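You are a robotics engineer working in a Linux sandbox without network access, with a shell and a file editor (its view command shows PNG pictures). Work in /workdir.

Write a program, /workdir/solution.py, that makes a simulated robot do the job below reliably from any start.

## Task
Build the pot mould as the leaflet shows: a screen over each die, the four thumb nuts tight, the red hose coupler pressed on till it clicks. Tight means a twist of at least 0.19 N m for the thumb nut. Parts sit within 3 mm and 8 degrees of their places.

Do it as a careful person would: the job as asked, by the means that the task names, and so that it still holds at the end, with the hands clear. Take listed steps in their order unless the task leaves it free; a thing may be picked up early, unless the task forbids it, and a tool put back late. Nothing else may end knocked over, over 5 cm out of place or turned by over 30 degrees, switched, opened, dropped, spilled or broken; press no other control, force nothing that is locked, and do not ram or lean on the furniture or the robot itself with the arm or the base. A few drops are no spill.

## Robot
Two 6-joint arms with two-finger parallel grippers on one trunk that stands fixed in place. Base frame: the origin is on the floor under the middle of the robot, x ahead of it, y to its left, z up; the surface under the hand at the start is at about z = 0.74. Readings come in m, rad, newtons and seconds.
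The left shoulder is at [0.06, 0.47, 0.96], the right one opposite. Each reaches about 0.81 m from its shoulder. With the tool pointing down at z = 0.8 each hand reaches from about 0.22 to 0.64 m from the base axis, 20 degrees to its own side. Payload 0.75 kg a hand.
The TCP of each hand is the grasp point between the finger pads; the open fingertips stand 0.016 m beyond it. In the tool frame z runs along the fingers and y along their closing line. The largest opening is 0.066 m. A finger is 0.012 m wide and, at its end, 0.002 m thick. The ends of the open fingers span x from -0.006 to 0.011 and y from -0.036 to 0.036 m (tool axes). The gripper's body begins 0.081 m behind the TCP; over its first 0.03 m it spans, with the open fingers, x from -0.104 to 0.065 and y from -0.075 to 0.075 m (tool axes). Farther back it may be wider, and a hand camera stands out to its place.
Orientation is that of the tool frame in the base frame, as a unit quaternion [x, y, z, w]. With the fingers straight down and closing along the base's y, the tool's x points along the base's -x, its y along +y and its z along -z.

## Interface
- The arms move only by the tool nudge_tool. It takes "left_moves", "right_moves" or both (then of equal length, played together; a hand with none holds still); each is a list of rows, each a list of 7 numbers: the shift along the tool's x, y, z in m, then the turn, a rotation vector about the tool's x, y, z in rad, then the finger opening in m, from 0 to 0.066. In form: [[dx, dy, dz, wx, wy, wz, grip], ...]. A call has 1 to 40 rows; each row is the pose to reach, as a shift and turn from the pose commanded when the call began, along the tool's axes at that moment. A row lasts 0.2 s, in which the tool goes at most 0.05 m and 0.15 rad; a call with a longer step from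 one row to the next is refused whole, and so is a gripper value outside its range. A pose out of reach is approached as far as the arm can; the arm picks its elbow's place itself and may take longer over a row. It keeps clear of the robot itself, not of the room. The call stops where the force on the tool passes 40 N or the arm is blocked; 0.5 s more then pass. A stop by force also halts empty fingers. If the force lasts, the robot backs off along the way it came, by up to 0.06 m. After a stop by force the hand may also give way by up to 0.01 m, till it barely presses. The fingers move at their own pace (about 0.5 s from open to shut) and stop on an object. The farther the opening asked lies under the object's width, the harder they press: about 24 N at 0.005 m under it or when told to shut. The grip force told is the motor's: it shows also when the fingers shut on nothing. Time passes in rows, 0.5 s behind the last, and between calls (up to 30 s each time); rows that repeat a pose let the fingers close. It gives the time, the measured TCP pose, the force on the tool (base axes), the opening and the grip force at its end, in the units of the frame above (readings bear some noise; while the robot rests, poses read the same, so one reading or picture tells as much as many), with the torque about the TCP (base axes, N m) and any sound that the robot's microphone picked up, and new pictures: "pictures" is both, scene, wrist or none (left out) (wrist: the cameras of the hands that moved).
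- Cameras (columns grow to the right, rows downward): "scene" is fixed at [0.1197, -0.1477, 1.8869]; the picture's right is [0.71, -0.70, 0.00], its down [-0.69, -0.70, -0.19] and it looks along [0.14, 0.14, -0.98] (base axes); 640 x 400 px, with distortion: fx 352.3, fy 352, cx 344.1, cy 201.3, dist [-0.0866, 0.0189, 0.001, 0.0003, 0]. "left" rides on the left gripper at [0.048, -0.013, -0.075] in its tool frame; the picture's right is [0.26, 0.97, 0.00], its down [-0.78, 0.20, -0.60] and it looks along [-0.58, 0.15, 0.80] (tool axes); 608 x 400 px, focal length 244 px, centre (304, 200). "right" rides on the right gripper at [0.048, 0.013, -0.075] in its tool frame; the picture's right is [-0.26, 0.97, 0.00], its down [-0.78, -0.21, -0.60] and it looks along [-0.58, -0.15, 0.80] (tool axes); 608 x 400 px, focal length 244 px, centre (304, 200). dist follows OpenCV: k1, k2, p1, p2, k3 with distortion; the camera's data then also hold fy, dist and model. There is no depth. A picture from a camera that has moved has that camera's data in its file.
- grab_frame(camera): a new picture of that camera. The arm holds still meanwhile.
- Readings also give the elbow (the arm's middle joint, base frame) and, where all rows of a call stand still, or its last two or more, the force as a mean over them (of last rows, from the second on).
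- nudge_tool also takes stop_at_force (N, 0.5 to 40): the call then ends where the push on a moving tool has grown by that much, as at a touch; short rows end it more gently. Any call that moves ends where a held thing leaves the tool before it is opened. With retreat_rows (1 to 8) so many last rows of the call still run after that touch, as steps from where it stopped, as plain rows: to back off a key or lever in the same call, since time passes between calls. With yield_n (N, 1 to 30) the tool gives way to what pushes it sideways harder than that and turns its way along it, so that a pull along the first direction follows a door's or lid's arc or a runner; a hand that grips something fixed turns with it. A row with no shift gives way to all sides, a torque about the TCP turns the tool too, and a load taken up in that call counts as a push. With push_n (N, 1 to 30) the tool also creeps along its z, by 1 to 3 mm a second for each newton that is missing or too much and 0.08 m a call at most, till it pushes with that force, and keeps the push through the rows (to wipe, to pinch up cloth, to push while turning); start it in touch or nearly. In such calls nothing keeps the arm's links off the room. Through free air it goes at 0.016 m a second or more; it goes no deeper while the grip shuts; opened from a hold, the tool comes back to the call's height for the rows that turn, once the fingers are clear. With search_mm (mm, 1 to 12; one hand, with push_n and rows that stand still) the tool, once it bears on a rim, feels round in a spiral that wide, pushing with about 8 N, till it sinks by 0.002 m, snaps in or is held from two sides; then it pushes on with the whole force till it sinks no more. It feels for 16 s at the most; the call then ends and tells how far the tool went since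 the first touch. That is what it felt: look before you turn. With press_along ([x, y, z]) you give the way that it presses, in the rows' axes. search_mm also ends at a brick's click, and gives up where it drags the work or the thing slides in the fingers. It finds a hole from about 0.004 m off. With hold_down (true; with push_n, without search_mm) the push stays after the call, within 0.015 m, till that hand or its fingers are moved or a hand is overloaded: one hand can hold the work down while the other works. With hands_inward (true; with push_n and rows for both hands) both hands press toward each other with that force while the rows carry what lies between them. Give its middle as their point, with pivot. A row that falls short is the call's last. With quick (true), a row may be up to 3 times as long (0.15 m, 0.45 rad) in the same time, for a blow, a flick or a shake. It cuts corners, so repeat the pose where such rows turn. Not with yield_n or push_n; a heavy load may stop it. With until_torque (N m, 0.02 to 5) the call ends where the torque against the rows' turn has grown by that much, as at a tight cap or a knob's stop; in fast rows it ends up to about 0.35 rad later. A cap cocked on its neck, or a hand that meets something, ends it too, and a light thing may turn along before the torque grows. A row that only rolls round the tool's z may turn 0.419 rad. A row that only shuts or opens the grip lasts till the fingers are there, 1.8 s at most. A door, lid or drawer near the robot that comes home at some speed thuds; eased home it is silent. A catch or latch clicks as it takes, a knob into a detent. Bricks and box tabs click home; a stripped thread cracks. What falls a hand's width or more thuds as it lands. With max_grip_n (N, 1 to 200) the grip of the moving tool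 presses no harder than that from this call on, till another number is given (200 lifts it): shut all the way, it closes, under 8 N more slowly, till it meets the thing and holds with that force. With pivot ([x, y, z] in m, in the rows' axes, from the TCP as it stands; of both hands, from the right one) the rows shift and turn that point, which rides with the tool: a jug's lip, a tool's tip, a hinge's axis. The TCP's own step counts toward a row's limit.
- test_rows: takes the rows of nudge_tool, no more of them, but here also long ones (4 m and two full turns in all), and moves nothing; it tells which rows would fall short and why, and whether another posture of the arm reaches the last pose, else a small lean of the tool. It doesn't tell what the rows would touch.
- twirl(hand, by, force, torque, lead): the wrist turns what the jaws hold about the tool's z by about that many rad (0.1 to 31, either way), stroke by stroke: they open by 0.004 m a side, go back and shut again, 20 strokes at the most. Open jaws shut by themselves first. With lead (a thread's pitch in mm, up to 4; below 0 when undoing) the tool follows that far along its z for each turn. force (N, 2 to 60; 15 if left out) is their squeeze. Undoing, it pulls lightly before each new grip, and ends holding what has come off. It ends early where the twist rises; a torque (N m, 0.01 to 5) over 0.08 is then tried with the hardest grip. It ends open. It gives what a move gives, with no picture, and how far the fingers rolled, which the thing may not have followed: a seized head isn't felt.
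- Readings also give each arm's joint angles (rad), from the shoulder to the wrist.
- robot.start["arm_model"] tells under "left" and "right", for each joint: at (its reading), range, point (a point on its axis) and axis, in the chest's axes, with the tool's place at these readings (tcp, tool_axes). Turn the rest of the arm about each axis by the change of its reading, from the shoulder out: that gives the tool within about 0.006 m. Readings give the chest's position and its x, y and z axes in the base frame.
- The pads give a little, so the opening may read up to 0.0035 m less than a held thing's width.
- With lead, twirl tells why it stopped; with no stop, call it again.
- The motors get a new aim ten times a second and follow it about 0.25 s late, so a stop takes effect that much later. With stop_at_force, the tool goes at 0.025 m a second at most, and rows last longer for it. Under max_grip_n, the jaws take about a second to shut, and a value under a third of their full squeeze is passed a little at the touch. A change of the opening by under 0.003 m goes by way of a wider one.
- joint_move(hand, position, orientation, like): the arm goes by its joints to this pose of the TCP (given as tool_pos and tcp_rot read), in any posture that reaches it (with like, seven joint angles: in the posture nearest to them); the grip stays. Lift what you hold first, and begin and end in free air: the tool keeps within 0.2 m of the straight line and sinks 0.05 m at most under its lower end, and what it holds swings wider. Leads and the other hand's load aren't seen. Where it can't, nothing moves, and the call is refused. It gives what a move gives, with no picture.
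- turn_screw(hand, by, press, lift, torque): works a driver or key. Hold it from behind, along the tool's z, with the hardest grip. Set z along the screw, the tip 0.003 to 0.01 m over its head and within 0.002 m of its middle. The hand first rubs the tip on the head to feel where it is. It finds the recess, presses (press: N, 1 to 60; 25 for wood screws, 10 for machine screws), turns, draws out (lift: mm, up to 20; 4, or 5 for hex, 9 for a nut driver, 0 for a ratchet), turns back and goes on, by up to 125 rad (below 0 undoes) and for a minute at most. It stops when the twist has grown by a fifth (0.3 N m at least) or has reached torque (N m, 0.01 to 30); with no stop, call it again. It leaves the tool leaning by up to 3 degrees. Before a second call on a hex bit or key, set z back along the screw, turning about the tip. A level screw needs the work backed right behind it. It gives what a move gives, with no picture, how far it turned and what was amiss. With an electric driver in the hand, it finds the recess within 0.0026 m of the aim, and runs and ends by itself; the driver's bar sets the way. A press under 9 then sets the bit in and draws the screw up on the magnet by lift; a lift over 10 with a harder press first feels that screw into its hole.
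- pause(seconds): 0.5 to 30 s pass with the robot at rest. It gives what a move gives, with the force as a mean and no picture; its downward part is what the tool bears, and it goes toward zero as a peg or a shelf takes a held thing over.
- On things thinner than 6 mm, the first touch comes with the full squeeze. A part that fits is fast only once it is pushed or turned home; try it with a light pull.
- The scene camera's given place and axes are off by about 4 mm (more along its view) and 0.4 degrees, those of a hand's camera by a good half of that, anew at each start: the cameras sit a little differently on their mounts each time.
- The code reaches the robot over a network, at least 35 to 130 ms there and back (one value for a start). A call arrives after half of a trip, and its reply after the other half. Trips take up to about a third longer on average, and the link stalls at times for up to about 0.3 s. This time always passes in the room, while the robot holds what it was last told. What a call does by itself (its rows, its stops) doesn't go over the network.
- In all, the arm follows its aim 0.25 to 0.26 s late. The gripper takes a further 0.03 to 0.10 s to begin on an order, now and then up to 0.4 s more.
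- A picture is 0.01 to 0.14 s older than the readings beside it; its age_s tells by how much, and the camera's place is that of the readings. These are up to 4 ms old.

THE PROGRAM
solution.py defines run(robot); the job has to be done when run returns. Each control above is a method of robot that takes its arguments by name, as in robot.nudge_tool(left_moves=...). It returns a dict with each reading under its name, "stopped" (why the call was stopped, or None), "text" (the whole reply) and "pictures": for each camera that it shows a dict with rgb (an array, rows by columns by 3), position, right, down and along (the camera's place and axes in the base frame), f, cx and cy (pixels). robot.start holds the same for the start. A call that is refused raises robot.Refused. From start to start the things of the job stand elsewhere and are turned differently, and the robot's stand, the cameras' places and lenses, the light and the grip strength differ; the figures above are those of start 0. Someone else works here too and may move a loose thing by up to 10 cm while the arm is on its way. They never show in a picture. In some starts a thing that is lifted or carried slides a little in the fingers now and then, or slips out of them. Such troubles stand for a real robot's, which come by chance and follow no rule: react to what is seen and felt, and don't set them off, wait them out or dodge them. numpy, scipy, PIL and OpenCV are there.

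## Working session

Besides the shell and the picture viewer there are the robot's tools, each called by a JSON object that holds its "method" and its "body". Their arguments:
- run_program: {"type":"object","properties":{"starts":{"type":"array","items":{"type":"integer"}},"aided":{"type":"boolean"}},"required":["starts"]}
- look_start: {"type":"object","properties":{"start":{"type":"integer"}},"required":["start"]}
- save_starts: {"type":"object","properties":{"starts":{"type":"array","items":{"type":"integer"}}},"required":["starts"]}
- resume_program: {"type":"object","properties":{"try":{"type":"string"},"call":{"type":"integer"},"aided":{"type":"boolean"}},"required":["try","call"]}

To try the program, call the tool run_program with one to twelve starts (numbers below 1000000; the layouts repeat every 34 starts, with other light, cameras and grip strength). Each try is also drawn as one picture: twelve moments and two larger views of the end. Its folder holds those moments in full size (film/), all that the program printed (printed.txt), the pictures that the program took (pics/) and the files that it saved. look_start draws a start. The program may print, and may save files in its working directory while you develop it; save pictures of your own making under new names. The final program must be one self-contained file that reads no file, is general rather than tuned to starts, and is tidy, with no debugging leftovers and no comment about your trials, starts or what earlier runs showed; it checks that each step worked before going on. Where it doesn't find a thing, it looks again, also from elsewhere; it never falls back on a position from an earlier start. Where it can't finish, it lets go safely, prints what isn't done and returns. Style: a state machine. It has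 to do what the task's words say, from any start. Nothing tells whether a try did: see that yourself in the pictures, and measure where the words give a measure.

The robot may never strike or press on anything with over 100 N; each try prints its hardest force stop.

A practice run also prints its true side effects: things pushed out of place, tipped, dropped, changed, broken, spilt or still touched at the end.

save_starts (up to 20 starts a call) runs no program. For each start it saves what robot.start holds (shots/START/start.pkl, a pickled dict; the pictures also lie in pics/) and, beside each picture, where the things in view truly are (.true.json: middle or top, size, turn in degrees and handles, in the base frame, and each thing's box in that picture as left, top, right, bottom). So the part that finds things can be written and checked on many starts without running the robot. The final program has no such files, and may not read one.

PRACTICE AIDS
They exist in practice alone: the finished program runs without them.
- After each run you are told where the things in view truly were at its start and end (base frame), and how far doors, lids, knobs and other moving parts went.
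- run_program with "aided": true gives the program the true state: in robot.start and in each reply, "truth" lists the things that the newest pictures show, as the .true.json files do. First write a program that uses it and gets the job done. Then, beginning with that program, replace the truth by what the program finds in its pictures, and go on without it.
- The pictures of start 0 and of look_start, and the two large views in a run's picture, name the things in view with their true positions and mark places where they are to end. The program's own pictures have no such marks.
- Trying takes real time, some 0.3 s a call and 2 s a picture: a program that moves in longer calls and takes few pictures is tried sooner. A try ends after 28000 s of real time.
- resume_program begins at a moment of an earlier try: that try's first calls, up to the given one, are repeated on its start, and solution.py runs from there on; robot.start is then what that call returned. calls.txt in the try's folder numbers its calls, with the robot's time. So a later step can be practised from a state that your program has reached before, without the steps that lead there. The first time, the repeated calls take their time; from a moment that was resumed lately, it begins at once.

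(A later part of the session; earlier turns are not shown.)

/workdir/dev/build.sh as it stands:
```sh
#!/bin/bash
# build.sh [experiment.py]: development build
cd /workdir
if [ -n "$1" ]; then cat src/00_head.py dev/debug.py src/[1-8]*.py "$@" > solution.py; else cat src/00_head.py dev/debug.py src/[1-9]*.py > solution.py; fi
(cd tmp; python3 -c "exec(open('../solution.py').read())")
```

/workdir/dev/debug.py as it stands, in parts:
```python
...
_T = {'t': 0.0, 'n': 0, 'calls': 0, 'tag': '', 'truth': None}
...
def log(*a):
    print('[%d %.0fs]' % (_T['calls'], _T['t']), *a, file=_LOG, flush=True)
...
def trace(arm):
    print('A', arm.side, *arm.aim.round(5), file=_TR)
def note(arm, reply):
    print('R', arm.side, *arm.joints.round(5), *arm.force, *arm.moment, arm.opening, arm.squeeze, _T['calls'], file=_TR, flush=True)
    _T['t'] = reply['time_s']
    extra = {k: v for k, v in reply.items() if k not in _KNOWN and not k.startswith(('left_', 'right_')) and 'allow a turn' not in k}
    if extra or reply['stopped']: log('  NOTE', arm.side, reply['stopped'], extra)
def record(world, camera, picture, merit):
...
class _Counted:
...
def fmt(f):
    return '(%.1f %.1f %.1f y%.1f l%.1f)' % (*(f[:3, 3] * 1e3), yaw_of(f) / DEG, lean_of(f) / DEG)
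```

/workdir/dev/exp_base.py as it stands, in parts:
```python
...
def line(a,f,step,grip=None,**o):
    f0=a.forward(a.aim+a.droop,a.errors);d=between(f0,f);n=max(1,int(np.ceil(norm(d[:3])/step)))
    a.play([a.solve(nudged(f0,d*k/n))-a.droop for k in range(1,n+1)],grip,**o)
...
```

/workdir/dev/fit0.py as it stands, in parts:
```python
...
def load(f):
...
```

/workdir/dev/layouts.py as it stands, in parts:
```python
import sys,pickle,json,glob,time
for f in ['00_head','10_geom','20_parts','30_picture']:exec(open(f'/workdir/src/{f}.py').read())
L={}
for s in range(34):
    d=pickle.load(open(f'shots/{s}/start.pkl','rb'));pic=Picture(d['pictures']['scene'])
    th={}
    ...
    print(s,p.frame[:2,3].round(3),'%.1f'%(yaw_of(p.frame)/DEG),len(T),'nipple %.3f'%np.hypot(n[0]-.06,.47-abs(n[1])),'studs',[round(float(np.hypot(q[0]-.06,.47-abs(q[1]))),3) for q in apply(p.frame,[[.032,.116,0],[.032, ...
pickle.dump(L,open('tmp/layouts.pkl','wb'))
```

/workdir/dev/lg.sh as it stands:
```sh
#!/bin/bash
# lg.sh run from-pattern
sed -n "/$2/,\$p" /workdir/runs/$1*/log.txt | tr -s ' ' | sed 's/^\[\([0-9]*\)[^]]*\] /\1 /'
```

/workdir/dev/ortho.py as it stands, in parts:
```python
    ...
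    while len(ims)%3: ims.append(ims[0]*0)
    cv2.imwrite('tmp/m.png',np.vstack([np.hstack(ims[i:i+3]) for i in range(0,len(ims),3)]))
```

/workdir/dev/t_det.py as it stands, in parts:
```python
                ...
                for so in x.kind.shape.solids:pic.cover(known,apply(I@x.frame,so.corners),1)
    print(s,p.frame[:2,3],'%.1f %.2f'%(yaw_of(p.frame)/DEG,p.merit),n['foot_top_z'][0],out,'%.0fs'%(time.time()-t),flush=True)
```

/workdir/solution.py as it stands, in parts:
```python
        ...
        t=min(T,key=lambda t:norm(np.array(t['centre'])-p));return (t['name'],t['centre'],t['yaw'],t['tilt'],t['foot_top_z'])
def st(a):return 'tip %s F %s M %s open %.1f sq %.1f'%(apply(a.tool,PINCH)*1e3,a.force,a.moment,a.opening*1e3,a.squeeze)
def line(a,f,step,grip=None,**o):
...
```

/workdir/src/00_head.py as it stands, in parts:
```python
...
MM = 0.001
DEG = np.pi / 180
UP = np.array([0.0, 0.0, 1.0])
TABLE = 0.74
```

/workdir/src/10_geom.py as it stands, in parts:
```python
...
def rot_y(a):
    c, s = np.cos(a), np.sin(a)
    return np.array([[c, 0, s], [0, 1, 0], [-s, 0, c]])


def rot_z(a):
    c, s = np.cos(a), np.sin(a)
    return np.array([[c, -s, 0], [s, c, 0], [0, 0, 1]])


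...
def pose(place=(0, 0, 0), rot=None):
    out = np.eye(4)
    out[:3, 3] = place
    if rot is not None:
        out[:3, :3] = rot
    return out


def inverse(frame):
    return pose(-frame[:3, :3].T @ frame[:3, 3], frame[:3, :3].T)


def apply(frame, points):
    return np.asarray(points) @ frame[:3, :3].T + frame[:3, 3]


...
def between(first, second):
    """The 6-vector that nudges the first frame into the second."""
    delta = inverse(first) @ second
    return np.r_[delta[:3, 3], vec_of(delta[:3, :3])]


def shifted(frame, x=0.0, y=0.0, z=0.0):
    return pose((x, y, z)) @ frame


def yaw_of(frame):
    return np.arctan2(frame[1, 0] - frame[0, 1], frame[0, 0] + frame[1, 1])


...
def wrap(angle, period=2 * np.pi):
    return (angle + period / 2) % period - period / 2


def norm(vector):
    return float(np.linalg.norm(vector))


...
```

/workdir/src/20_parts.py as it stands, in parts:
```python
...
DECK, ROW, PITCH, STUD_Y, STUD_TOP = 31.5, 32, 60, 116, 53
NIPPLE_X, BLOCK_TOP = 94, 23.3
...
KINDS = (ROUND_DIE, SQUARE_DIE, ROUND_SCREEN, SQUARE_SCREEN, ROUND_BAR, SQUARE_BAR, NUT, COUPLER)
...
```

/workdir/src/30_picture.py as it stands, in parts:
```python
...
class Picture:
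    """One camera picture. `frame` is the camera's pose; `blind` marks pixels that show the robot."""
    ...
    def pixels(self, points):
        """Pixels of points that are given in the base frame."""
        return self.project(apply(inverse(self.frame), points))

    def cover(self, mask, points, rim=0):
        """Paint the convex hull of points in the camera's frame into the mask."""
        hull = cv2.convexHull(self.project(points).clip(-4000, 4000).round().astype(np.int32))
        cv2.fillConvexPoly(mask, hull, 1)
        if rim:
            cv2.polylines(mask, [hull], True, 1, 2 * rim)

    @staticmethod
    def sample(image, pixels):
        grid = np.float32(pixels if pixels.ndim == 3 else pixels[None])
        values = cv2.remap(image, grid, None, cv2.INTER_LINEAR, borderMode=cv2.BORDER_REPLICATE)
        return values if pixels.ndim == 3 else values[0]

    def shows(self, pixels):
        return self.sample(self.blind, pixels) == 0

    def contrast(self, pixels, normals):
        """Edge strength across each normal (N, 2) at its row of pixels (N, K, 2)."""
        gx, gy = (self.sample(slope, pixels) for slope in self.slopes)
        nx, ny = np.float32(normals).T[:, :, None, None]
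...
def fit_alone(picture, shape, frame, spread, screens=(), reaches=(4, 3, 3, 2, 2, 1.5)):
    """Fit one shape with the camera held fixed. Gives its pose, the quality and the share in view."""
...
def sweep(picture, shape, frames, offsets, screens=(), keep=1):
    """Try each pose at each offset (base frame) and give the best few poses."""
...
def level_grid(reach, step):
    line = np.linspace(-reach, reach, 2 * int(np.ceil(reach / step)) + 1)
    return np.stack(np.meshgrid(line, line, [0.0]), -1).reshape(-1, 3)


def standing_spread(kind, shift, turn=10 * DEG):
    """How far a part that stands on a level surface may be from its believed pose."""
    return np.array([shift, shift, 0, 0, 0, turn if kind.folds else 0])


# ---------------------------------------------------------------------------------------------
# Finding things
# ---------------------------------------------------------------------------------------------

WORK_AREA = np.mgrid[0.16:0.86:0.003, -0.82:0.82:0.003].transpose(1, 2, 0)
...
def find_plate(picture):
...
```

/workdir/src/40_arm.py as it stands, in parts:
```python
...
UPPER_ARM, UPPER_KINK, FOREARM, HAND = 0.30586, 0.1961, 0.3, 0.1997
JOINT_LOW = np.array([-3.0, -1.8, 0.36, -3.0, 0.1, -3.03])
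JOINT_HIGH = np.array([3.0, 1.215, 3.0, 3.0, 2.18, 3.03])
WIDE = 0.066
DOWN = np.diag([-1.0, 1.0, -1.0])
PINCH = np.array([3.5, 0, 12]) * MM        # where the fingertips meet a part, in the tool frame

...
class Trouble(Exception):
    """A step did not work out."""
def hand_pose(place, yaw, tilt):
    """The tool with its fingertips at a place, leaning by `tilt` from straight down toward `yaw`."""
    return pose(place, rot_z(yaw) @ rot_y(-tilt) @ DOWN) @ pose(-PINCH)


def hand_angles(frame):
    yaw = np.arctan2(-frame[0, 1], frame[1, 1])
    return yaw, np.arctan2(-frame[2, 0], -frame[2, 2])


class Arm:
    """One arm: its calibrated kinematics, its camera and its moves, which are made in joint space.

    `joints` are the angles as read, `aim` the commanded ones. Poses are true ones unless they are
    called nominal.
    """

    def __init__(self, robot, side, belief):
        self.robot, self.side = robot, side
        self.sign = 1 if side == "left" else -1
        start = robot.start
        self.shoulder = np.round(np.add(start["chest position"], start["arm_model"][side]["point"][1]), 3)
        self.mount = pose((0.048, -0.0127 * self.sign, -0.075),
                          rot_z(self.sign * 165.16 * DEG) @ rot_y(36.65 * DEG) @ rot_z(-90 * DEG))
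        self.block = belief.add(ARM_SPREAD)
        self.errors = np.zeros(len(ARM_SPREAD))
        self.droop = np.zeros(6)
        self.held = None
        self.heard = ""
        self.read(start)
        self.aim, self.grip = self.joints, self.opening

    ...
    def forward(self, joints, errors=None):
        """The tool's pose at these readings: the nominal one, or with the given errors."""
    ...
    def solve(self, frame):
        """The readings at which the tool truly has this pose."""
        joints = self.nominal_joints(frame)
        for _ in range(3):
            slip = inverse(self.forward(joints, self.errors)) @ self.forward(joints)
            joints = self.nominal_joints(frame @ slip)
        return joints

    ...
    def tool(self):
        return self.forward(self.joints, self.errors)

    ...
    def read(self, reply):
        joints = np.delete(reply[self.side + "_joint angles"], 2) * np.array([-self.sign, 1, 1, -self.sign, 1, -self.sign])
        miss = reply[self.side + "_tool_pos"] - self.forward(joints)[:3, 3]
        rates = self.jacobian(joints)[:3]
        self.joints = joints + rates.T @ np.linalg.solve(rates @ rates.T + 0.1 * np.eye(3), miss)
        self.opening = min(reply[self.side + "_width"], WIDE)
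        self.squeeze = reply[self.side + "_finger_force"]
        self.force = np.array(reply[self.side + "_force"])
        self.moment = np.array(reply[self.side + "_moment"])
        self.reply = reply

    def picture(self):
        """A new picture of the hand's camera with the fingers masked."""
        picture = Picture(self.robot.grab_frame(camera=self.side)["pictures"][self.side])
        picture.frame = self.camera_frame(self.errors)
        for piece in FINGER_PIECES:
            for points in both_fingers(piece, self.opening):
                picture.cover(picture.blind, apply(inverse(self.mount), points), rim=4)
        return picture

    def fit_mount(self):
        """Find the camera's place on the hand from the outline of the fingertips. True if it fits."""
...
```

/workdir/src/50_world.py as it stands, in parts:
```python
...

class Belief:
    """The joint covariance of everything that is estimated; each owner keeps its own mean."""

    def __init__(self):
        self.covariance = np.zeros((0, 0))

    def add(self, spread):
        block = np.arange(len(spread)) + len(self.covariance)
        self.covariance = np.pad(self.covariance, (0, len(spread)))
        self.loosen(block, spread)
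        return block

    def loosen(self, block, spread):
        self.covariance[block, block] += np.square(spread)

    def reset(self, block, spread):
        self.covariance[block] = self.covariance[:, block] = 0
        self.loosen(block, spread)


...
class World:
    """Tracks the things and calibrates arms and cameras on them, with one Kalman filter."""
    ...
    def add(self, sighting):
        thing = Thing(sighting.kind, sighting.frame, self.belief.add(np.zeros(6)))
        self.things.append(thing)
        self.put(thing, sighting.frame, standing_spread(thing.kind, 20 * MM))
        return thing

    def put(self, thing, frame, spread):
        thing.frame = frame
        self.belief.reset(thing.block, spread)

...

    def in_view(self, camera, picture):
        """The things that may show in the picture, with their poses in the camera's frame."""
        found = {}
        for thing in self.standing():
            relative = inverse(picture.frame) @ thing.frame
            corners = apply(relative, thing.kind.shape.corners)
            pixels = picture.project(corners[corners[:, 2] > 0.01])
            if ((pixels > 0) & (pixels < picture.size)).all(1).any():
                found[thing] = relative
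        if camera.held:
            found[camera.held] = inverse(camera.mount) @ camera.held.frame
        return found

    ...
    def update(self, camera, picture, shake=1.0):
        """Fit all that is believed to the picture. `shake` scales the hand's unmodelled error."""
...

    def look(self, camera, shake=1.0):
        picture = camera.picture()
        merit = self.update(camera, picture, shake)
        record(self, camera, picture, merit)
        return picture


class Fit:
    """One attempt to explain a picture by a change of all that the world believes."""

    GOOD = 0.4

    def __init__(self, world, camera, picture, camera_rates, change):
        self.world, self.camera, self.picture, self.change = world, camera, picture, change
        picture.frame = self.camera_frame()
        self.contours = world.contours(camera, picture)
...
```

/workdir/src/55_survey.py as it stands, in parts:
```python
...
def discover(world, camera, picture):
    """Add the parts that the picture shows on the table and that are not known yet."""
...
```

```bash
cd /workdir
cat > dev/a12.py <<'E'
import pickle
for f in ['00_head','10_geom','20_parts','30_picture']:exec(open(f'/workdir/src/{f}.py').read())
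L=pickle.load(open('tmp/layouts.pkl','rb'));ims=[]
for s in (0,24,27,16,10,26,2,23):
    pic=Picture(pickle.load(open(f'shots/{s}/start.pkl','rb'))['pictures']['scene'])
    g=np.mgrid[1.15:.15:-.0033,.75:-.75:-.0033].transpose(1,2,0)
    im=pic.sample(pic.rgb[:,:,::-1].copy(),pic.pixels(np.dstack([g,np.full(g.shape[:2],TABLE)])))
    P=L[s][0][:2,3];u=lambda x,y:(int((.75-y)/.0033),int((1.15-x)/.0033))
    cv2.line(im,u(P[0]+.19,P[1]+.2),u(P[0]+.19,P[1]-.2),(0,0,255),1);cv2.putText(im,str(s),(5,20),0,.7,(0,255,255),2);ims.append(im)
cv2.imwrite('tmp/m.png',np.vstack([np.hstack(ims[:4]),np.hstack(ims[4:])]))
E
python3 dev/a12.py
```

```text
(no output)
```

View /workdir/tmp/m.png

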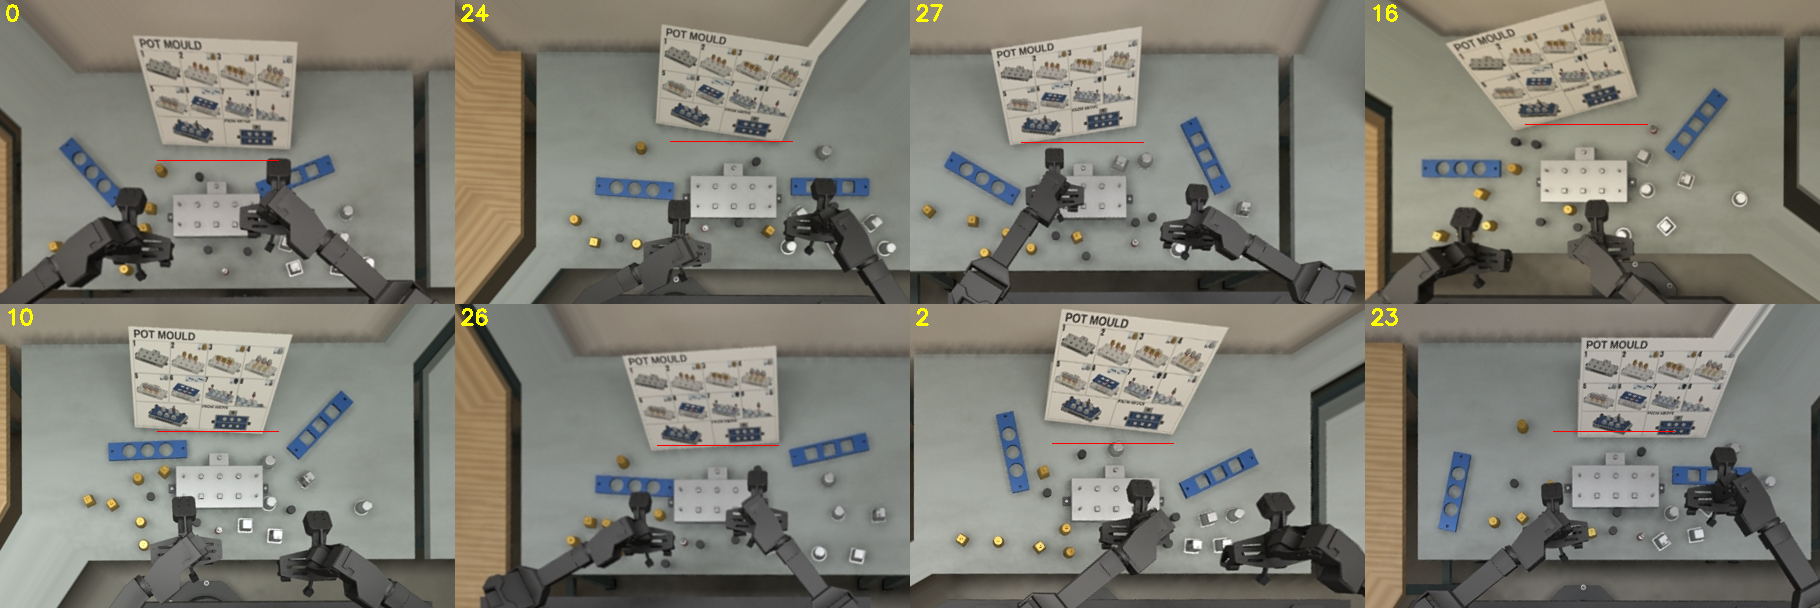

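```bash
cd /workdir && python3 - <<'E'
s=open('src/40_arm.py').read()
a=s.index("    # Moves")
s=s[:a]+'''    # Moves

    def divided(self, start, stops, shift, turn):
        """Joint angles that lead from the start through the stops in steps of at most this size."""
        rows = [start]
        for stop in stops:
            frames = [self.forward(joints) for joints in np.linspace(rows[-1], stop, 4)]
            steps = [between(a, b) for a, b in zip(frames, frames[1:])]
            need = 3 * max(max(norm(step[:3]) / shift, norm(step[3:]) / turn) for step in steps)
            rows += list(np.linspace(rows[-1], stop, int(need) + 2)[1:])
        return rows[1:]

    def command(self, aims):
        """Send these motor aims as rows."""
        aims = self.divided(self.aim, np.clip(aims, JOINT_LOW, JOINT_HIGH), 0.049, 0.148)
        while aims:
            origin, rows = self.forward(self.aim), []
            while aims and len(rows) < 40 and (not rows or norm(rows[-1][3:6]) < 2.6):
                self.aim = aims.pop(0)
                trace(self)
                rows.append([*between(origin, self.forward(self.aim)).tolist(), self.grip])
            reply = self.robot.nudge_tool(**{self.side + "_moves": rows})
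            self.read(reply)
            note(self, reply)
            if reply["stopped"] or "out of reach" in reply["text"]:
                self.aim, self.synced = self.joints - sag(self.joints), False
                raise Trouble(f"the {self.side} arm fell short: {reply['stopped'] or 'out of reach'}")

    def sync(self):
        """In free air, command the present pose outright, so that the aim is known exactly."""
        joints = np.clip(self.joints - sag(self.joints), JOINT_LOW, JOINT_HIGH)
        frame = self.forward(joints)
        self.read(self.robot.joint_move(
            hand=self.side, position=frame[:3, 3].tolist(), like=np.insert(joints * self.senses, 2, 0).tolist(),
            orientation=Rotation.from_matrix(frame[:3, :3]).as_quat().tolist()))
        self.aim, self.synced = joints, True

    def follow(self, goals, pace=1.0):
        """Lead the joints through these readings, allowing for their sag and slack."""
        goals = np.array(self.divided(self.joints, goals, 0.045 * pace, 0.135 * max(pace, 0.5)))
        ways = np.clip(np.diff(goals, axis=0, prepend=[self.joints]) / 0.002, -1, 1)
        self.command([goal - sag(goal) + way * slack(goal) - self.trim for goal, way in zip(goals, ways)])
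        self.goal = goals[-1]

    def go(self, *frames, pace=1.0):
        self.follow([self.solve(frame) for frame in frames], pace)

    def travel(self, frame, pace=1.0):
        """Swing the hand to a pose, changing its height, reach, yaw and tilt evenly."""
        def polar(tool):
            wrist = apply(tool, -HAND * UP)
            yaw, tilt = hand_angles(tool)
            heading = self.heading(wrist)
            return heading, norm((wrist - self.shoulder)[:2]), wrist[2], wrap(yaw - heading), tilt
        frames = []
        for heading, radius, height, turn, tilt in np.linspace(polar(self.tool), polar(frame), 4)[1:-1]:
            wrist = np.r_[self.shoulder[:2], height] + rot_z(heading)[:, 0] * radius
            frames.append(hand_pose(wrist, heading + turn, tilt) @ pose(PINCH + HAND * UP))
        self.trim = np.zeros(6)
        self.go(*frames, frame, pace=pace)

    def learn(self, gain):
        """In free air, trim the aim by part of what the joints fell short."""
        self.trim = np.clip(self.trim + gain * (self.joints - self.goal), -0.02, 0.02)

    def miss(self, frame):
        return apply(self.tool, PINCH) - apply(frame, PINCH)

    def settle(self, frame, tolerance, tries=4):
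        for _ in range(tries):
            self.go(frame, pace=0.3)
            self.learn(0.5)
            log("  settle", self.miss(frame) * 1e3)
            if norm(self.miss(frame) * (1, 1, 0.5)) < tolerance:
                break

    def set_grip(self, opening):
        self.grip = float(np.clip(opening, 0, WIDE))
        self.command([self.aim])


'''
s=s.replace('''        self.droop = np.zeros(6)
''','''        self.senses = np.array([-self.sign, 1, 1, -self.sign, 1, -self.sign])
        self.trim = np.zeros(6)
        self.synced = False
''').replace('''* np.array([-self.sign, 1, 1, -self.sign, 1, -self.sign])
        miss''','''* self.senses
        miss''').replace("self.aim, self.grip = self.joints, self.opening","self.aim = self.goal = self.joints\n        self.grip = self.opening")
s=s.replace("PINCH = np.array([3.5, 0, 12]) * MM ","PINCH = np.array([3.7, 0, 14.5]) * MM")
s=s.replace('''class Arm:
''','''def sag(joints):
    """How far the joints hang from their aims."""
    return np.array([0, 0.010 + 0.015 * np.sin(joints[1] + UPPER_KINK), 0.010, 0, 0, 0])


def slack(joints):
    """How far the joints trail their aims."""
    return np.array([0.004, 0, 0, 0.002, 0.003, 0.0045]) + 0.62 * sag(joints)


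class Arm:
''')
s=s.replace("        self.reply = reply\n","        self.heard += reply.get(\"text\", \"\")\n        self.reply = reply\n")
open('src/40_arm.py','w').write(s)

s=open('src/50_world.py').read()
a=s.index("    def look(self");b=s.index("class Fit:")
s=s[:a]+'''    def seek(self, camera, picture, thing):
        """Search the picture round a loose or held thing's believed pose, and take over a good find."""
        screens = self.screens({**self.in_view(camera, picture), thing: self.relative(camera, picture, thing)}, thing)
        held = thing is camera.held
        base = picture.frame @ inverse(camera.mount) if held else np.eye(4)
        fits = []
        for kind in [thing.kind] if thing.sure else [k for k in KINDS if k.family == thing.kind.family]:
            if held:
                step = 3 if kind.family == "bar" else 8
                starts = [base @ pose(PINCH, rot_y(pitch * DEG)) @ pose(-PINCH) @ thing.frame
                          for pitch in range(-24, 25, step)]
                offsets = level_grid(10 * MM, 1 * MM)[:, (0, 2, 1)] @ base[:3, :3].T
                spread = held_spread(kind)
            else:
                yaws = {0: [0], 2: range(-4, 5, 1), 4: range(-45, 45, 9)}[kind.folds]
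                starts = [thing.frame @ pose(rot=rot_z(yaw * DEG)) for yaw in yaws]
                offsets = level_grid(15 * MM, 1.25 * MM)
                spread = standing_spread(kind, 8 * MM)
            for start in sweep(picture, kind.shape, starts, offsets, screens, keep=3):
                frame, quality, share = fit_alone(picture, kind.shape, start, spread, screens, (6, 5, 4, 3, 2, 1.5))
                fits.append((quality * min(share / 0.3, 1), kind, frame, spread))
        quality, kind, frame, spread = max(fits, key=lambda fit: fit[0], default=(0, None, None, None))
        log("  seek", thing.kind.name, ["%s %.2f" % (f[1].name[0], f[0]) for f in fits], frame is not None and between(base @ thing.frame, frame) * 1e3)
        if quality > FOUND:
            thing.kind, thing.sure = kind, True
            self.put(thing, inverse(base) @ frame, spread)
        return quality > FOUND

    def look(self, camera, thing=None):
        """Take a picture and learn from it. With a thing: search for it, and tell if it was found."""
        picture = self.picture = camera.picture()
        found = thing is not None and self.seek(camera, picture, thing)
        merit = self.update(camera, picture)
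        record(self, camera, picture, merit)
        return found


'''+s[b:]
s=s.replace('''    def in_view(self, camera, picture):''','''    @staticmethod
    def relative(camera, picture, thing):
        return inverse(camera.mount if thing is camera.held else picture.frame) @ thing.frame

    def in_view(self, camera, picture):''')
s=s.replace("            relative = inverse(picture.frame) @ thing.frame\n            corners","            relative = self.relative(camera, picture, thing)\n            corners")
s=s.replace("found[camera.held] = inverse(camera.mount) @ camera.held.frame","found[camera.held] = self.relative(camera, picture, camera.held)")
s=s.replace("class Belief:",'''FOUND = 0.5     # the share of a part's edges that must show for it to count as found


class Belief:''')
open('src/50_world.py','w').write(s)
s=open('src/30_picture.py').read()
s=s.replace('''turn if kind.folds else 0])

''','''turn if kind.folds else 0])


def held_spread(kind):
    return np.array([1.5 * MM] * 3 + [2.5 * DEG] * 2 + [2.5 * DEG if kind.folds else 0])

''')
open('src/30_picture.py','w').write(s)
E
cat > dev/exp_base.py <<'E'
def park(arm):
    arm.follow([np.array([arm.sign*1.0,-0.45,1.9,0,1.6,0])])
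def boot(robot,sides=('left','right')):
    w=World(robot)
    for a in w.arms:
        a.sync();park(a)
    pic=w.scene.picture();w.plate=w.add(find_plate(pic));discover(w,w.scene,pic);record(w,w.scene,pic,0)
    for a in w.arms:
        if a.side not in sides:continue
        P=w.plate.place;ok=False
        for k,(dy,t,z) in enumerate([(0,10,.91),(-80,0,.87),(80,0,.87),(0,30,.86),(160,-20,.87)]):
            h=a.heading(P);d=min(norm((P-a.shoulder)[:2])-.03,.57+.2*np.sin(t*DEG)*np.cos(dy*DEG))
            a.go(hand_pose([*(a.shoulder[:2]+d*np.array([np.cos(h),np.sin(h)])),z],h+dy*DEG,t*DEG));a.command([a.aim])
            ok=ok or a.fit_mount()
            w.look(a)
        log(a.errors*1e3)
        if len(sides)>1:park(a)
    log('BOOTED')
    return w
def near(w,x,y):return min(w.things,key=lambda t:norm(t.place[:2]-(x,y)))
def truth(p):
    T=_T['truth'] or []
    if isinstance(T,dict):T=T['things']
    if T:
        t=min(T,key=lambda t:norm(np.array(t['centre'])-p))
        if norm(np.array(t['centre'])-p)<.03:return (t['centre'],t['yaw'],t['tilt'],t['foot_top_z'])
def st(a):return 'F %s M %s open %.1f'%(a.force,a.moment,a.opening*1e3)
def pick(w,a,t,yaw,tilt,h,off=0,opening=.05,lift=.11):
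    G=lambda:hand_pose(apply(t.frame,[0,off,h]),yaw+(yaw_of(t.frame) if t.kind.folds else 0),tilt)
    assert a.solve(G())[2]>.55,a.solve(G())
    a.grip=opening;a.travel(shifted(G(),z=.1));w.look(a,t)
    a.settle(shifted(G(),z=t.kind.height-h+.018),2*MM);w.look(a,t);log('seen',fmt(t.frame),t.quality,truth(t.place))
    a.settle(shifted(G(),z=t.kind.height-h+.007),MM);G=G()
    a.go(G,pace=.15);log('down',st(a),a.miss(G)*1e3)
    a.set_grip(0);log('shut',st(a))
    a.held=t;w.put(t,inverse(a.tool)@t.frame,held_spread(t.kind))
    a.go(shifted(G,z=lift),pace=.4);log('up',st(a),a.miss(shifted(G,z=lift))*1e3);w.look(a,t);log('held',fmt(a.tool@t.frame),truth((a.tool@t.frame)[:3,3]))
    return G
def over(w,a,goal,yaw,hover):
    t=a.held
    def G():
        g=goal()
        c=[g@pose(rot=rot_z(k))@inverse(t.frame) for k in np.arange(t.kind.folds or 720)*2*np.pi/(t.kind.folds or 720)]
        return min(c,key=lambda f:abs(wrap(hand_angles(f)[0]-yaw)))
    assert a.solve(G())[2]>.55,a.solve(G())
    a.travel(shifted(G(),z=.075),.7);a.settle(shifted(G(),z=hover+.008),2*MM);w.look(a,t)
    a.settle(shifted(G(),z=hover),.7*MM);log('over',fmt(inverse(goal())@a.tool@t.frame),truth((a.tool@t.frame)[:3,3]))
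    return G()
def lower(w,a,goal,G,zs):
    for z in zs:
        a.heard='';a.go(shifted(G,z=z*MM),pace=.07);log('lower',z,fmt(inverse(goal())@a.tool@a.held.frame),st(a))
        if 'click' in a.heard:break
def place(w,a,goal,yaw,hover,zs,opening=None,err=(0,0)):
    t=a.held;G=over(w,a,lambda:shifted(goal(),*err),yaw,hover);lower(w,a,goal,G,zs)
    w.look(a,t);log('held',fmt(inverse(goal())@a.tool@t.frame))
    release(w,a,goal,G,opening)
def release(w,a,goal,G,opening=None):
    t=a.held
    G=a.tool;a.go(G);a.set_grip(opening or a.opening+.012);a.held=None;w.put(t,goal(),held_spread(t.kind))
    a.go(shifted(G,z=.04),pace=.3);w.look(a);log('placed',fmt(inverse(goal())@t.frame),t.quality,truth(t.place+[0,0,.01]))
    a.go(shifted(G,z=.08))
def slot(w,x,y,z=DECK):return lambda:w.plate.frame@pose(np.array([x,y,z])*MM)
E
cat > dev/exp6.py <<'E'
def run(robot):
    first=abs(robot.start['pictures']['scene']['f']-352.3)<.2
    robot=_Counted(robot);w=boot(robot,['left']);A,B=w.arms
    bar=near(w,.591,.442)
    if first:
        for off,tilt in((.03,30),(.06,35),(.09,25),(.09,0)):
            G=pick(w,A,bar,-90*DEG,tilt*DEG,.0045,off=off,opening=.066,lift=.06)
            A.travel(shifted(G,x=-.1,z=.06));A.travel(shifted(G,z=.06));robot.pause(seconds=8);w.look(A,bar);log('later',fmt(A.tool@bar.frame),truth((A.tool@bar.frame)[:3,3]),st(A))
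            A.go(G,pace=.2);A.set_grip(.066);A.held=None;f=G@bar.frame;w.put(bar,pose([*f[:2,3],TABLE],rot_z(yaw_of(f))),standing_spread(bar.kind,.005));A.go(shifted(G,z=.06))
        t=near(w,.261,.006);pick(w,A,t,-60*DEG,30*DEG,.019,opening=.04)
        g=slot(w,NIPPLE_X,0,BLOCK_TOP);G=over(w,A,g,-45*DEG,.018)
        lower(w,A,g,G,(12,8,4,0,-4,-8,-12,-16,-20,-24));w.look(A,t);log('held',fmt(inverse(g())@A.tool@t.frame))
        release(w,A,g,G)
    else:
        pick(w,A,bar,-90*DEG,25*DEG,.0045,opening=.066,lift=.12);place(w,A,slot(w,ROW,0),-90*DEG,.028,[24,20,16,12,8,4,0],.066)
        t=near(w,.33,.06);pick(w,A,t,-60*DEG,0,.0195,opening=.042)
        g=slot(w,ROW,116,STUD_TOP);G=over(w,A,g,-40*DEG,.006)
        lower(w,A,g,G,(3,0,-2,-4))
        for k in range(5):
            r=robot.twirl(hand='left',by=6.28 if k==0 else 20,lead=1.25,torque=.25);A.read(r);note(A,r);log(fmt(inverse(g())@A.tool@t.frame),st(A))
            w.look(A);log(truth(g()[:3,3]))
        A.aim=A.joints-sag(A.joints);release(w,A,lambda:shifted(g(),z=-.012),G,.045)
E
dev/build.sh dev/exp_base.py dev/exp6.py
```

```text
(no output)
```

{"method": "run_program", "body": {"starts": [0,34], "aided": true}}

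```text
start 0: the program crashed; ended at 87 s after 52 calls; force stops 0; side effects: none; picture: runs/014_start0/film.png
truly, at the start (base frame, m): round die middle [0.597, 0.214, 0.757], turned -51.0 degrees; round screen middle [0.287, -0.46, 0.758], turned -173.0 degrees; round die middle [0.383, 0.383, 0.757], turned 14.0 degrees; round screen middle [0.456, -0.393, 0.758], turned -97.0 degrees; round die middle [0.273, 0.328, 0.757], turned -56.0 degrees; round screen middle [0.369, -0.38, 0.758], turned 140.0 degrees; round-hole clamp bar middle [0.595, 0.442, 0.745], turned -138.0 degrees; square die middle [0.473, 0.249, 0.757], turned -3.0 degrees; square screen middle [0.356, -0.195, 0.758], turned 74.0 degrees; square die middle [0.348, 0.555, 0.757], turned -160.0 degrees; square screen middle [0.276, -0.222, 0.758], turned -72.0 degrees; square die middle [0.405, 0.266, 0.757], turned 105.0 degrees; square screen middle [0.276, -0.365, 0.758], turned -99.0 degrees; square-hole clamp bar middle [0.575, -0.225, 0.745], turned -69.0 degrees; thumb nut middle [0.33, 0.239, 0.754], turned -40.0 degrees; thumb nut middle [0.335, 0.06, 0.754], turned 40.0 degrees
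truly, at the end (base frame, m): round die middle [0.597, 0.214, 0.757], turned -51.0 degrees; round screen middle [0.287, -0.46, 0.758], turned -173.0 degrees; round die middle [0.383, 0.383, 0.757], turned 14.0 degrees; round screen middle [0.456, -0.393, 0.758], turned -97.0 degrees; round die middle [0.273, 0.328, 0.757], turned -56.0 degrees; round screen middle [0.369, -0.38, 0.758], turned 140.0 degrees; round-hole clamp bar middle [0.522, 0.435, 0.745], turned -140.0 degrees; square die middle [0.473, 0.249, 0.757], turned -3.0 degrees; square screen middle [0.356, -0.195, 0.758], turned 74.0 degrees; square die middle [0.348, 0.555, 0.757], turned -160.0 degrees; square screen middle [0.276, -0.222, 0.758], turned -72.0 degrees; square die middle [0.405, 0.266, 0.757], turned 105.0 degrees; square screen middle [0.276, -0.365, 0.758], turned -99.0 degrees; square-hole clamp bar middle [0.575, -0.225, 0.745], turned -69.0 degrees; thumb nut middle [0.33, 0.239, 0.754], turned -40.0 degrees; thumb nut middle [0.335, 0.06, 0.754], turned 40.0 degrees
Traceback (most recent call last):
  File "solution.py", line 1195, in run
    A.travel(shifted(G,x=-.1,z=.06));A.travel(shifted(G,z=.06));robot.pause(seconds=8);w.look(A,bar);log('later',fmt(A.tool@bar.frame),truth((A.tool@bar.frame)[:3,3]),st(A))
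                                     ~~~~~~~~^^^^^^^^^^^^^^^^^^
  File "solution.py", line 793, in travel
    self.go(*frames, frame, pace=pace)
    ~~~~~~~^^^^^^^^^^^^^^^^^^^^^^^^^^^
  File "solution.py", line 779, in go
    self.follow([self.solve(frame) for frame in frames], pace)
    ~~~~~~~~~~~^^^^^^^^^^^^^^^^^^^^^^^^^^^^^^^^^^^^^^^^^^^^^^^
  File "solution.py", line 775, in follow
    self.command([goal - sag(goal) + way * slack(goal) - self.trim for goal, way in zip(goals, ways)])
    ~~~~~~~~~~~~^^^^^^^^^^^^^^^^^^^^^^^^^^^^^^^^^^^^^^^^^^^^^^^^^^^^^^^^^^^^^^^^^^^^^^^^^^^^^^^^^^^^^^
  File "solution.py", line 760, in command
    raise Trouble(f"the {self.side} arm fell short: {reply['stopped'] or 'out of reach'}")
<run_path>.Trouble: the left arm fell short: stopped in row 3 (left hand): the held thing left the tool; the commanded pose is now the measured one

start 34: the program ran to its end; ended at 144 s after 92 calls; force stops 0; side effects: none; picture: runs/014_start34/film.png
truly, at the start (base frame, m): round die middle [0.597, 0.214, 0.757], turned -51.0 degrees; round screen middle [0.287, -0.46, 0.758], turned -173.0 degrees; round die middle [0.383, 0.383, 0.757], turned 14.0 degrees; round screen middle [0.456, -0.393, 0.758], turned -97.0 degrees; round die middle [0.273, 0.328, 0.757], turned -56.0 degrees; round screen middle [0.369, -0.38, 0.758], turned 140.0 degrees; round-hole clamp bar middle [0.595, 0.442, 0.745], turned -138.0 degrees; square die middle [0.473, 0.249, 0.757], turned -3.0 degrees; square screen middle [0.356, -0.195, 0.758], turned 74.0 degrees; square die middle [0.348, 0.555, 0.757], turned -160.0 degrees; square screen middle [0.276, -0.222, 0.758], turned -72.0 degrees; square die middle [0.405, 0.266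, 0.757], turned 105.0 degrees; square screen middle [0.276, -0.365, 0.758], turned -99.0 degrees; square-hole clamp bar middle [0.575, -0.225, 0.745], turned -69.0 degrees; thumb nut middle [0.33, 0.239, 0.754], turned -40.0 degrees; thumb nut middle [0.335, 0.06, 0.754], turned 40.0 degrees
truly, at the end (base frame, m): round die middle [0.597, 0.214, 0.757], turned -51.0 degrees; round screen middle [0.287, -0.46, 0.758], turned -173.0 degrees; round die middle [0.383, 0.383, 0.757], turned 14.0 degrees; round screen middle [0.456, -0.393, 0.758], turned -97.0 degrees; round screen middle [0.369, -0.38, 0.758], turned 140.0 degrees; round-hole clamp bar middle [0.478, 0.029, 0.777], turned 90.0 degrees; square die middle [0.473, 0.249, 0.757], turned -3.0 degrees; square screen middle [0.356, -0.195, 0.758], turned 74.0 degrees; square die middle [0.348, 0.555, 0.757], turned -160.0 degrees; square screen middle [0.276, -0.222, 0.758], turned -72.0 degrees; square die middle [0.405, 0.266, 0.757], turned 105.0 degrees; square screen middle [0.276, -0.365, 0.758], turned -99.0 degrees; square-hole clamp bar middle [0.575, -0.225, 0.745], turned -69.0 degrees; thumb nut middle [0.33, 0.239, 0.754], turned -40.0 degrees; thumb nut middle [0.537, 0.13, 0.754], turned -105.0 degrees; thumb nut middle [0.328, -0.069, 0.754], turned 63.0 degrees
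```

```bash
cd /workdir; for s in 0 34; do dev/lg.sh 014_start$s BOOTED | grep -v 'look' | cut -c1-200 | head -100; done
```

```text
23 BOOTED
25 seek round-hole bar ['r 0.49', 'r 0.47', 'r 0.50'] [-3.22 -5.07 0. -0. 0. -6.8 ]
26 settle [-0.32 0.42 0.34]
27 seek round-hole bar ['r 0.59', 'r 0.62', 'r 0.60'] [ 0.32 -2.38 0. -0. -0. -9.64]
27 seen (593.2 439.9 740.0 y131.5 l0.0) 0.9419689929075229 ([0.595, 0.442, 0.745], -138.0, 0, [0.74, 0.75])
28 settle [0.75 0.14 1.39]
29 settle [-0.41 0.26 -0.28]
30 down F [-2.2 1.1 1.6] M [0.03 0.04 0. ] open 65.8 [ 0.47 0.2 -0.6 ]
31 shut F [-2.2 -0.1 1.1] M [-0.17 0.04 -0.07] open 56.6
32 up F [ 2.3 -0.1 -5. ] M [-0.08 0.03 -0.01] open 56.6 [-1.74 0.23 -3.96]
33 seek round-hole bar ['r 0.95', 'r 0.95', 'r 0.50'] [-1.04 0.05 0.48 -4.15 -0.13 4.39]
33 held (590.7 439.9 796.9 y132.0 l0.2) ([0.592, 0.442, 0.801], -138.0, 0, [0.796, 0.807])
37 seek round-hole bar ['r 0.95', 'r 0.95', 'r 0.38'] [ 0.02 0.12 -0.55 14.35 -0.76 0.48]
37 later (587.2 439.9 795.6 y132.0 l1.0) ([0.591, 0.442, 0.8], -138.0, 1, [0.792, 0.807]) F [-3.3 -0.1 -2.4] M [-0.07 0.07 -0.06] open 56.6
42 seek round-hole bar ['r 0.92', 'r 0.92', 'r 0.92'] [-0.42 -0.58 0. -0. -0. 3.54]
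43 settle [2.3 0.23 0.95]
44 settle [1.42 0.25 0.89]
45 seek round-hole bar ['r 0.95', 'r 0.95', 'r 0.95'] [ 0.97 0.13 0. -0. 0. -0.84]
45 seen (591.4 439.4 740.0 y131.8 l0.0) 0.9511117932809473 ([0.594, 0.442, 0.745], -138.0, 0, [0.74, 0.75])
46 settle [-0.01 -0.09 0.56]
47 down F [-3. 1.3 2.8] M [-0.01 0.03 -0.02] open 66.0 [-0.12 -0.52 -0.27]
48 shut F [-1.3 0.6 1.4] M [ 0.04 0. -0.13] open 56.9
49 up F [ 1.9 -0.1 -3.8] M [-0.11 0.05 0.01] open 56.9 [-2.81 0.92 -4.52]
50 seek round-hole bar ['r 0.45', 'r 0.64', 'r 0.42'] [ -0.49 2.65 -18.59 282.51 -2.1 -0.03]
50 held (585.1 438.3 777.8 y132.3 l16.7) ([0.588, 0.441, 0.783], -137.0, 17, [0.74, 0.825])
52 NOTE left stopped in row 3 (left hand): the held thing left the tool; the commanded pose is now the measured one {'stopped in row 3 (left hand)': 'the held thing left the tool; the commanded pose i
23 BOOTED
25 seek round-hole bar ['r 0.53', 'r 0.54', 'r 0.53'] [-2.72 -4.4 0. -0. 0. -5.77]
26 settle [0.2 2.4 0.73]
27 settle [-0.69 1.54 -0.29]
28 seek round-hole bar ['r 0.79', 'r 0.79', 'r 0.79'] [ 0.08 -0.81 0. -0. -0. -0.66]
28 seen (607.6 437.2 740.0 y131.5 l0.0) 0.9478680555951342 ([0.595, 0.442, 0.745], -138.0, 0, [0.74, 0.75])
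29 settle [ 0.94 -0.38 0.35]
30 settle [1.42 0.07 0.65]
31 settle [ 0.31 -1.03 -0.07]
32 settle [-0.42 -1.23 -0.65]
33 down F [-0.4 0.6 0.8] M [ 0.02 0.06 -0.02] open 65.8 [ 0.58 -0.83 -0.33]
34 shut F [-1.7 0.2 1.4] M [0. 0.1 0.01] open 56.6
35 up F [ 0.6 -0.5 -4. ] M [-0.04 -0.02 -0.01] open 56.6 [-1.99 0.59 -7.14]
36 seek round-hole bar ['r 0.95', 'r 0.94', 'r 0.94'] [-0.82 -0.02 0.11 -1.7 1.34 0.42]
36 held (605.4 437.8 853.3 y132.1 l0.8) ([0.593, 0.443, 0.858], -138.0, 1, [0.851, 0.865])
38 settle [-1.24 2.56 -4.96]
39 settle [-0.72 0.92 -3.42]
40 settle [-1.02 0.98 -2.84]
41 settle [-1.39 0.81 -1.93]
42 seek round-hole bar ['r 0.93', 'r 0.92', 'r 0.78'] [-0.03 0.03 -4.13 1.73 2.87 -1.86]
43 settle [1.44 0.28 1.33]
44 settle [-0.1 0.1 0.57]
44 over (-0.1 0.1 28.6 y-0.3 l0.2) ([0.477, 0.03, 0.805], 90.0, 0, [0.799, 0.81])
45 lower 24 (0.8 -0.9 25.2 y0.2 l0.5) F [-0.8 -0.3 -1.6] M [0.04 0.01 0.04] open 56.6
46 lower 20 (-0.8 -0.7 20.3 y-0.4 l0.2) F [-3.3 3.8 -0.9] M [ 0.03 -0.07 0.04] open 56.6
47 lower 16 (0.2 -0.8 18.7 y-0.2 l0.1) F [-0.6 1.4 -0.6] M [0.1 0.09 0.12] open 56.6
48 lower 12 (0.5 -0.6 13.7 y-0.0 l0.2) F [-0.4 0.3 -1.7] M [ 0.03 0.07 -0.17] open 56.6
49 lower 8 (0.2 -0.4 7.7 y0.1 l0.1) F [-1.7 0.7 -1.1] M [ 0.04 0.03 -0.08] open 56.6
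50 lower 4 (0.5 -0.5 5.2 y0.0 l0.2) F [-0.1 1.1 -1. ] M [ 0.04 0.04 -0.12] open 56.6
51 lower 0 (0.5 -0.7 1.3 y-0.1 l0.3) F [0. 0.1 0.5] M [ 0.21 0.07 -0.03] open 56.6
52 seek round-hole bar ['r 0.92', 'r 0.88', 'r 0.92'] [-0.04 0.1 0.05 1.57 -2.71 0.69]
52 held (0.6 -0.6 1.3 y-0.0 l0.3)
56 placed (0.6 -0.8 0.6 y-0.0 l0.0) 0.9348593904583662 ([0.478, 0.029, 0.777], 90.0, 0, [0.772, 0.782])
59 seek thumb nut ['t 0.75'] [-0.01 -0.41 -0. -0. -0. -0. ]
60 settle [ 0.56 -0.51 1.37]
61 seek thumb nut ['t 0.72'] [-0.75 1.21 -0. -0. 0. -0. ]
61 seen (344.4 55.3 740.0 y-0.0 l0.0) 0.7132388850093763 ([0.335, 0.06, 0.754], 40.0, 0, [0.74, 0.768])
62 settle [ 1. -0.74 -0.04]
63 settle [ 0.24 -0.72 0.44]
64 down F [-0.1 -0.2 1.3] M [0.03 0.04 0. ] open 42.1 [-1.03 1.15 -0.37]
65 shut F [-0.1 0.5 7.3] M [0.12 0.03 0.02] open 26.5
66 up F [-0.3 -0.7 -1.3] M [-0.03 -0.02 -0.01] open 26.5 [-2.81 1.44 -1.74]
67 seek thumb nut ['t 0.69', 't 0.68', 't 0.67'] [-0.21 0.18 -1.1 0.83 4.15 0.01]
67 held (342.1 56.0 848.1 y-0.2 l0.7) ([0.332, 0.061, 0.863], 40.0, 0, [0.849, 0.877])
69 settle [1.84 0.58 0.71]
70 seek thumb nut ['t 0.65', 't 0.70', 't 0.70'] [ 2.01 -3.68 2.6 -233.45 -154.43 0.6 ]
71 settle [ 0.3 -2.13 0.18]
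72 settle [-0.79 -1.38 0.88]
73 settle [-0.03 0.67 -0.1 ]
73 over (-0.1 0.8 5.9 y20.0 l0.3) ([0.474, 0.148, 0.811], 60.0, 16, [0.793, 0.829])
74 lower 3 (-0.3 0.7 5.4 y20.1 l0.1) F [-1. 0.9 -0.9] M [ 0. -0.02 0.01] open 26.5
75 lower 0 (-0.4 1.2 5.1 y20.2 l0.1) F [-2.5 2.2 7. ] M [0.03 0.04 0. ] open 26.5
76 lower -2 (0.9 0.4 4.9 y20.2 l0.2) F [-4.1 1.7 6.9] M [0.04 0.05 0.01] open 26.5
77 lower -4 (1.3 -0.1 4.6 y20.2 l0.6) F [ 0.8 -0.2 12.1] M [ 0.08 0.09 -0.01] open 26.5
78 NOTE left the grip shut on nothing {'heard': 'thud', 'fingers rolled': 2.618, 'strokes': 2}
78 (0.3 4.8 -9.0 y-53.1 l20.1) F [ 1.1 -1.1 -0.7] M [0. 0.02 0. ] open 0.0
79 None
80 NOTE left the jaws are shut, and hold nothing {'fingers rolled': 0.0, 'strokes': 0}
80 (-1.6 6.0 -9.7 y-53.0 l20.3) F [ 2.1 -1.7 0.2] M [ 0.06 -0.02 0.01] open 0.0
81 None
82 NOTE left the jaws are shut, and hold nothing {'fingers rolled': 0.0, 'strokes': 0}
82 (-2.0 6.3 -9.9 y-53.0 l20.3) F [ 1.7 -0.5 0.4] M [0. 0.02 0.01] open 0.0
83 None
84 NOTE left the jaws are shut, and hold nothing {'fingers rolled': 0.0, 'strokes': 0}
84 (-2.0 6.1 -10.1 y-53.0 l20.3) F [ 0.7 -1.3 0.3] M [0.01 0.01 0.02] open 0.0
85 None
86 NOTE left the jaws are shut, and hold nothing {'fingers rolled': 0.0, 'strokes': 0}
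86 (-2.1 6.2 -10.0 y-53.0 l20.3) F [ 1.4 -0.8 -0.3] M [-0.02 0.02 0.04] open 0.0
87 None
91 placed (-0.1 -0.0 0.0 y0.0 l0.0) 0.03938045212679047 None
```

```bash
cd /workdir && R=runs/014_start34; python3 - <<'E'
import cv2,numpy as np
R='runs/014_start34/'
cv2.imwrite('tmp/m.png',np.hstack([(255*(cv2.imread(R+f)[100:600,380:880]/255)**.6).astype('u1') for f in ('v0061_l.jpg','v0067_l.jpg','v0070_l.jpg')]))
E
```

```text
(no output)
```

View /workdir/tmp/m.png

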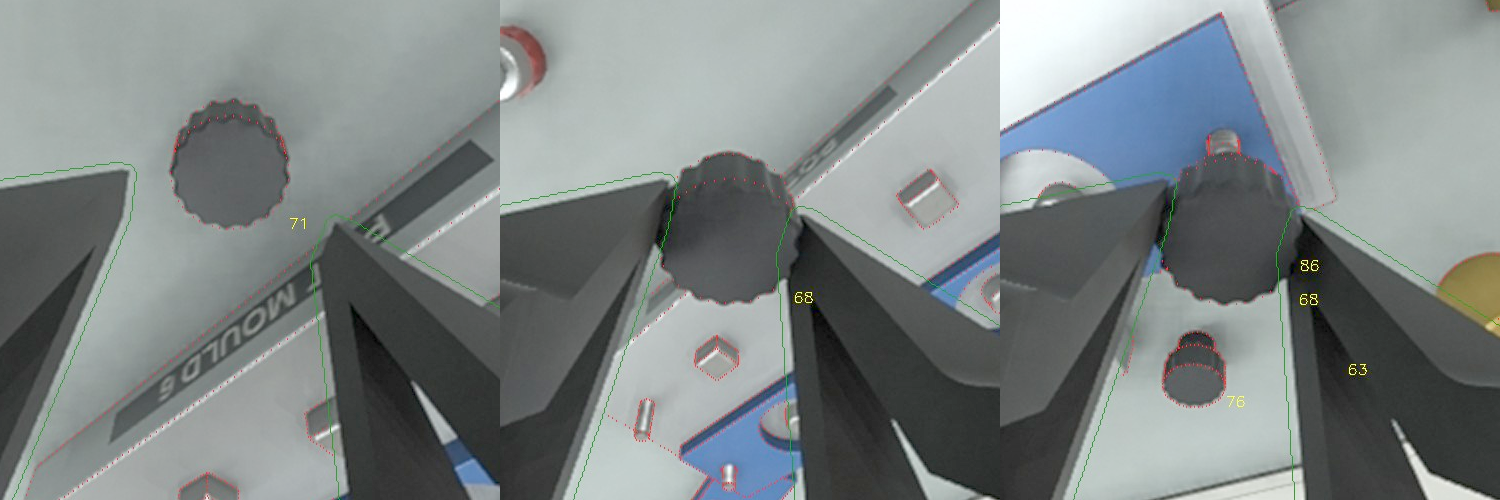

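{"method": "save_starts", "body": {"starts": [68]}}

```text
shots/68: start.pkl, pics/000_scene.true.json, pics/000_right.true.json, pics/000_left.true.json
```

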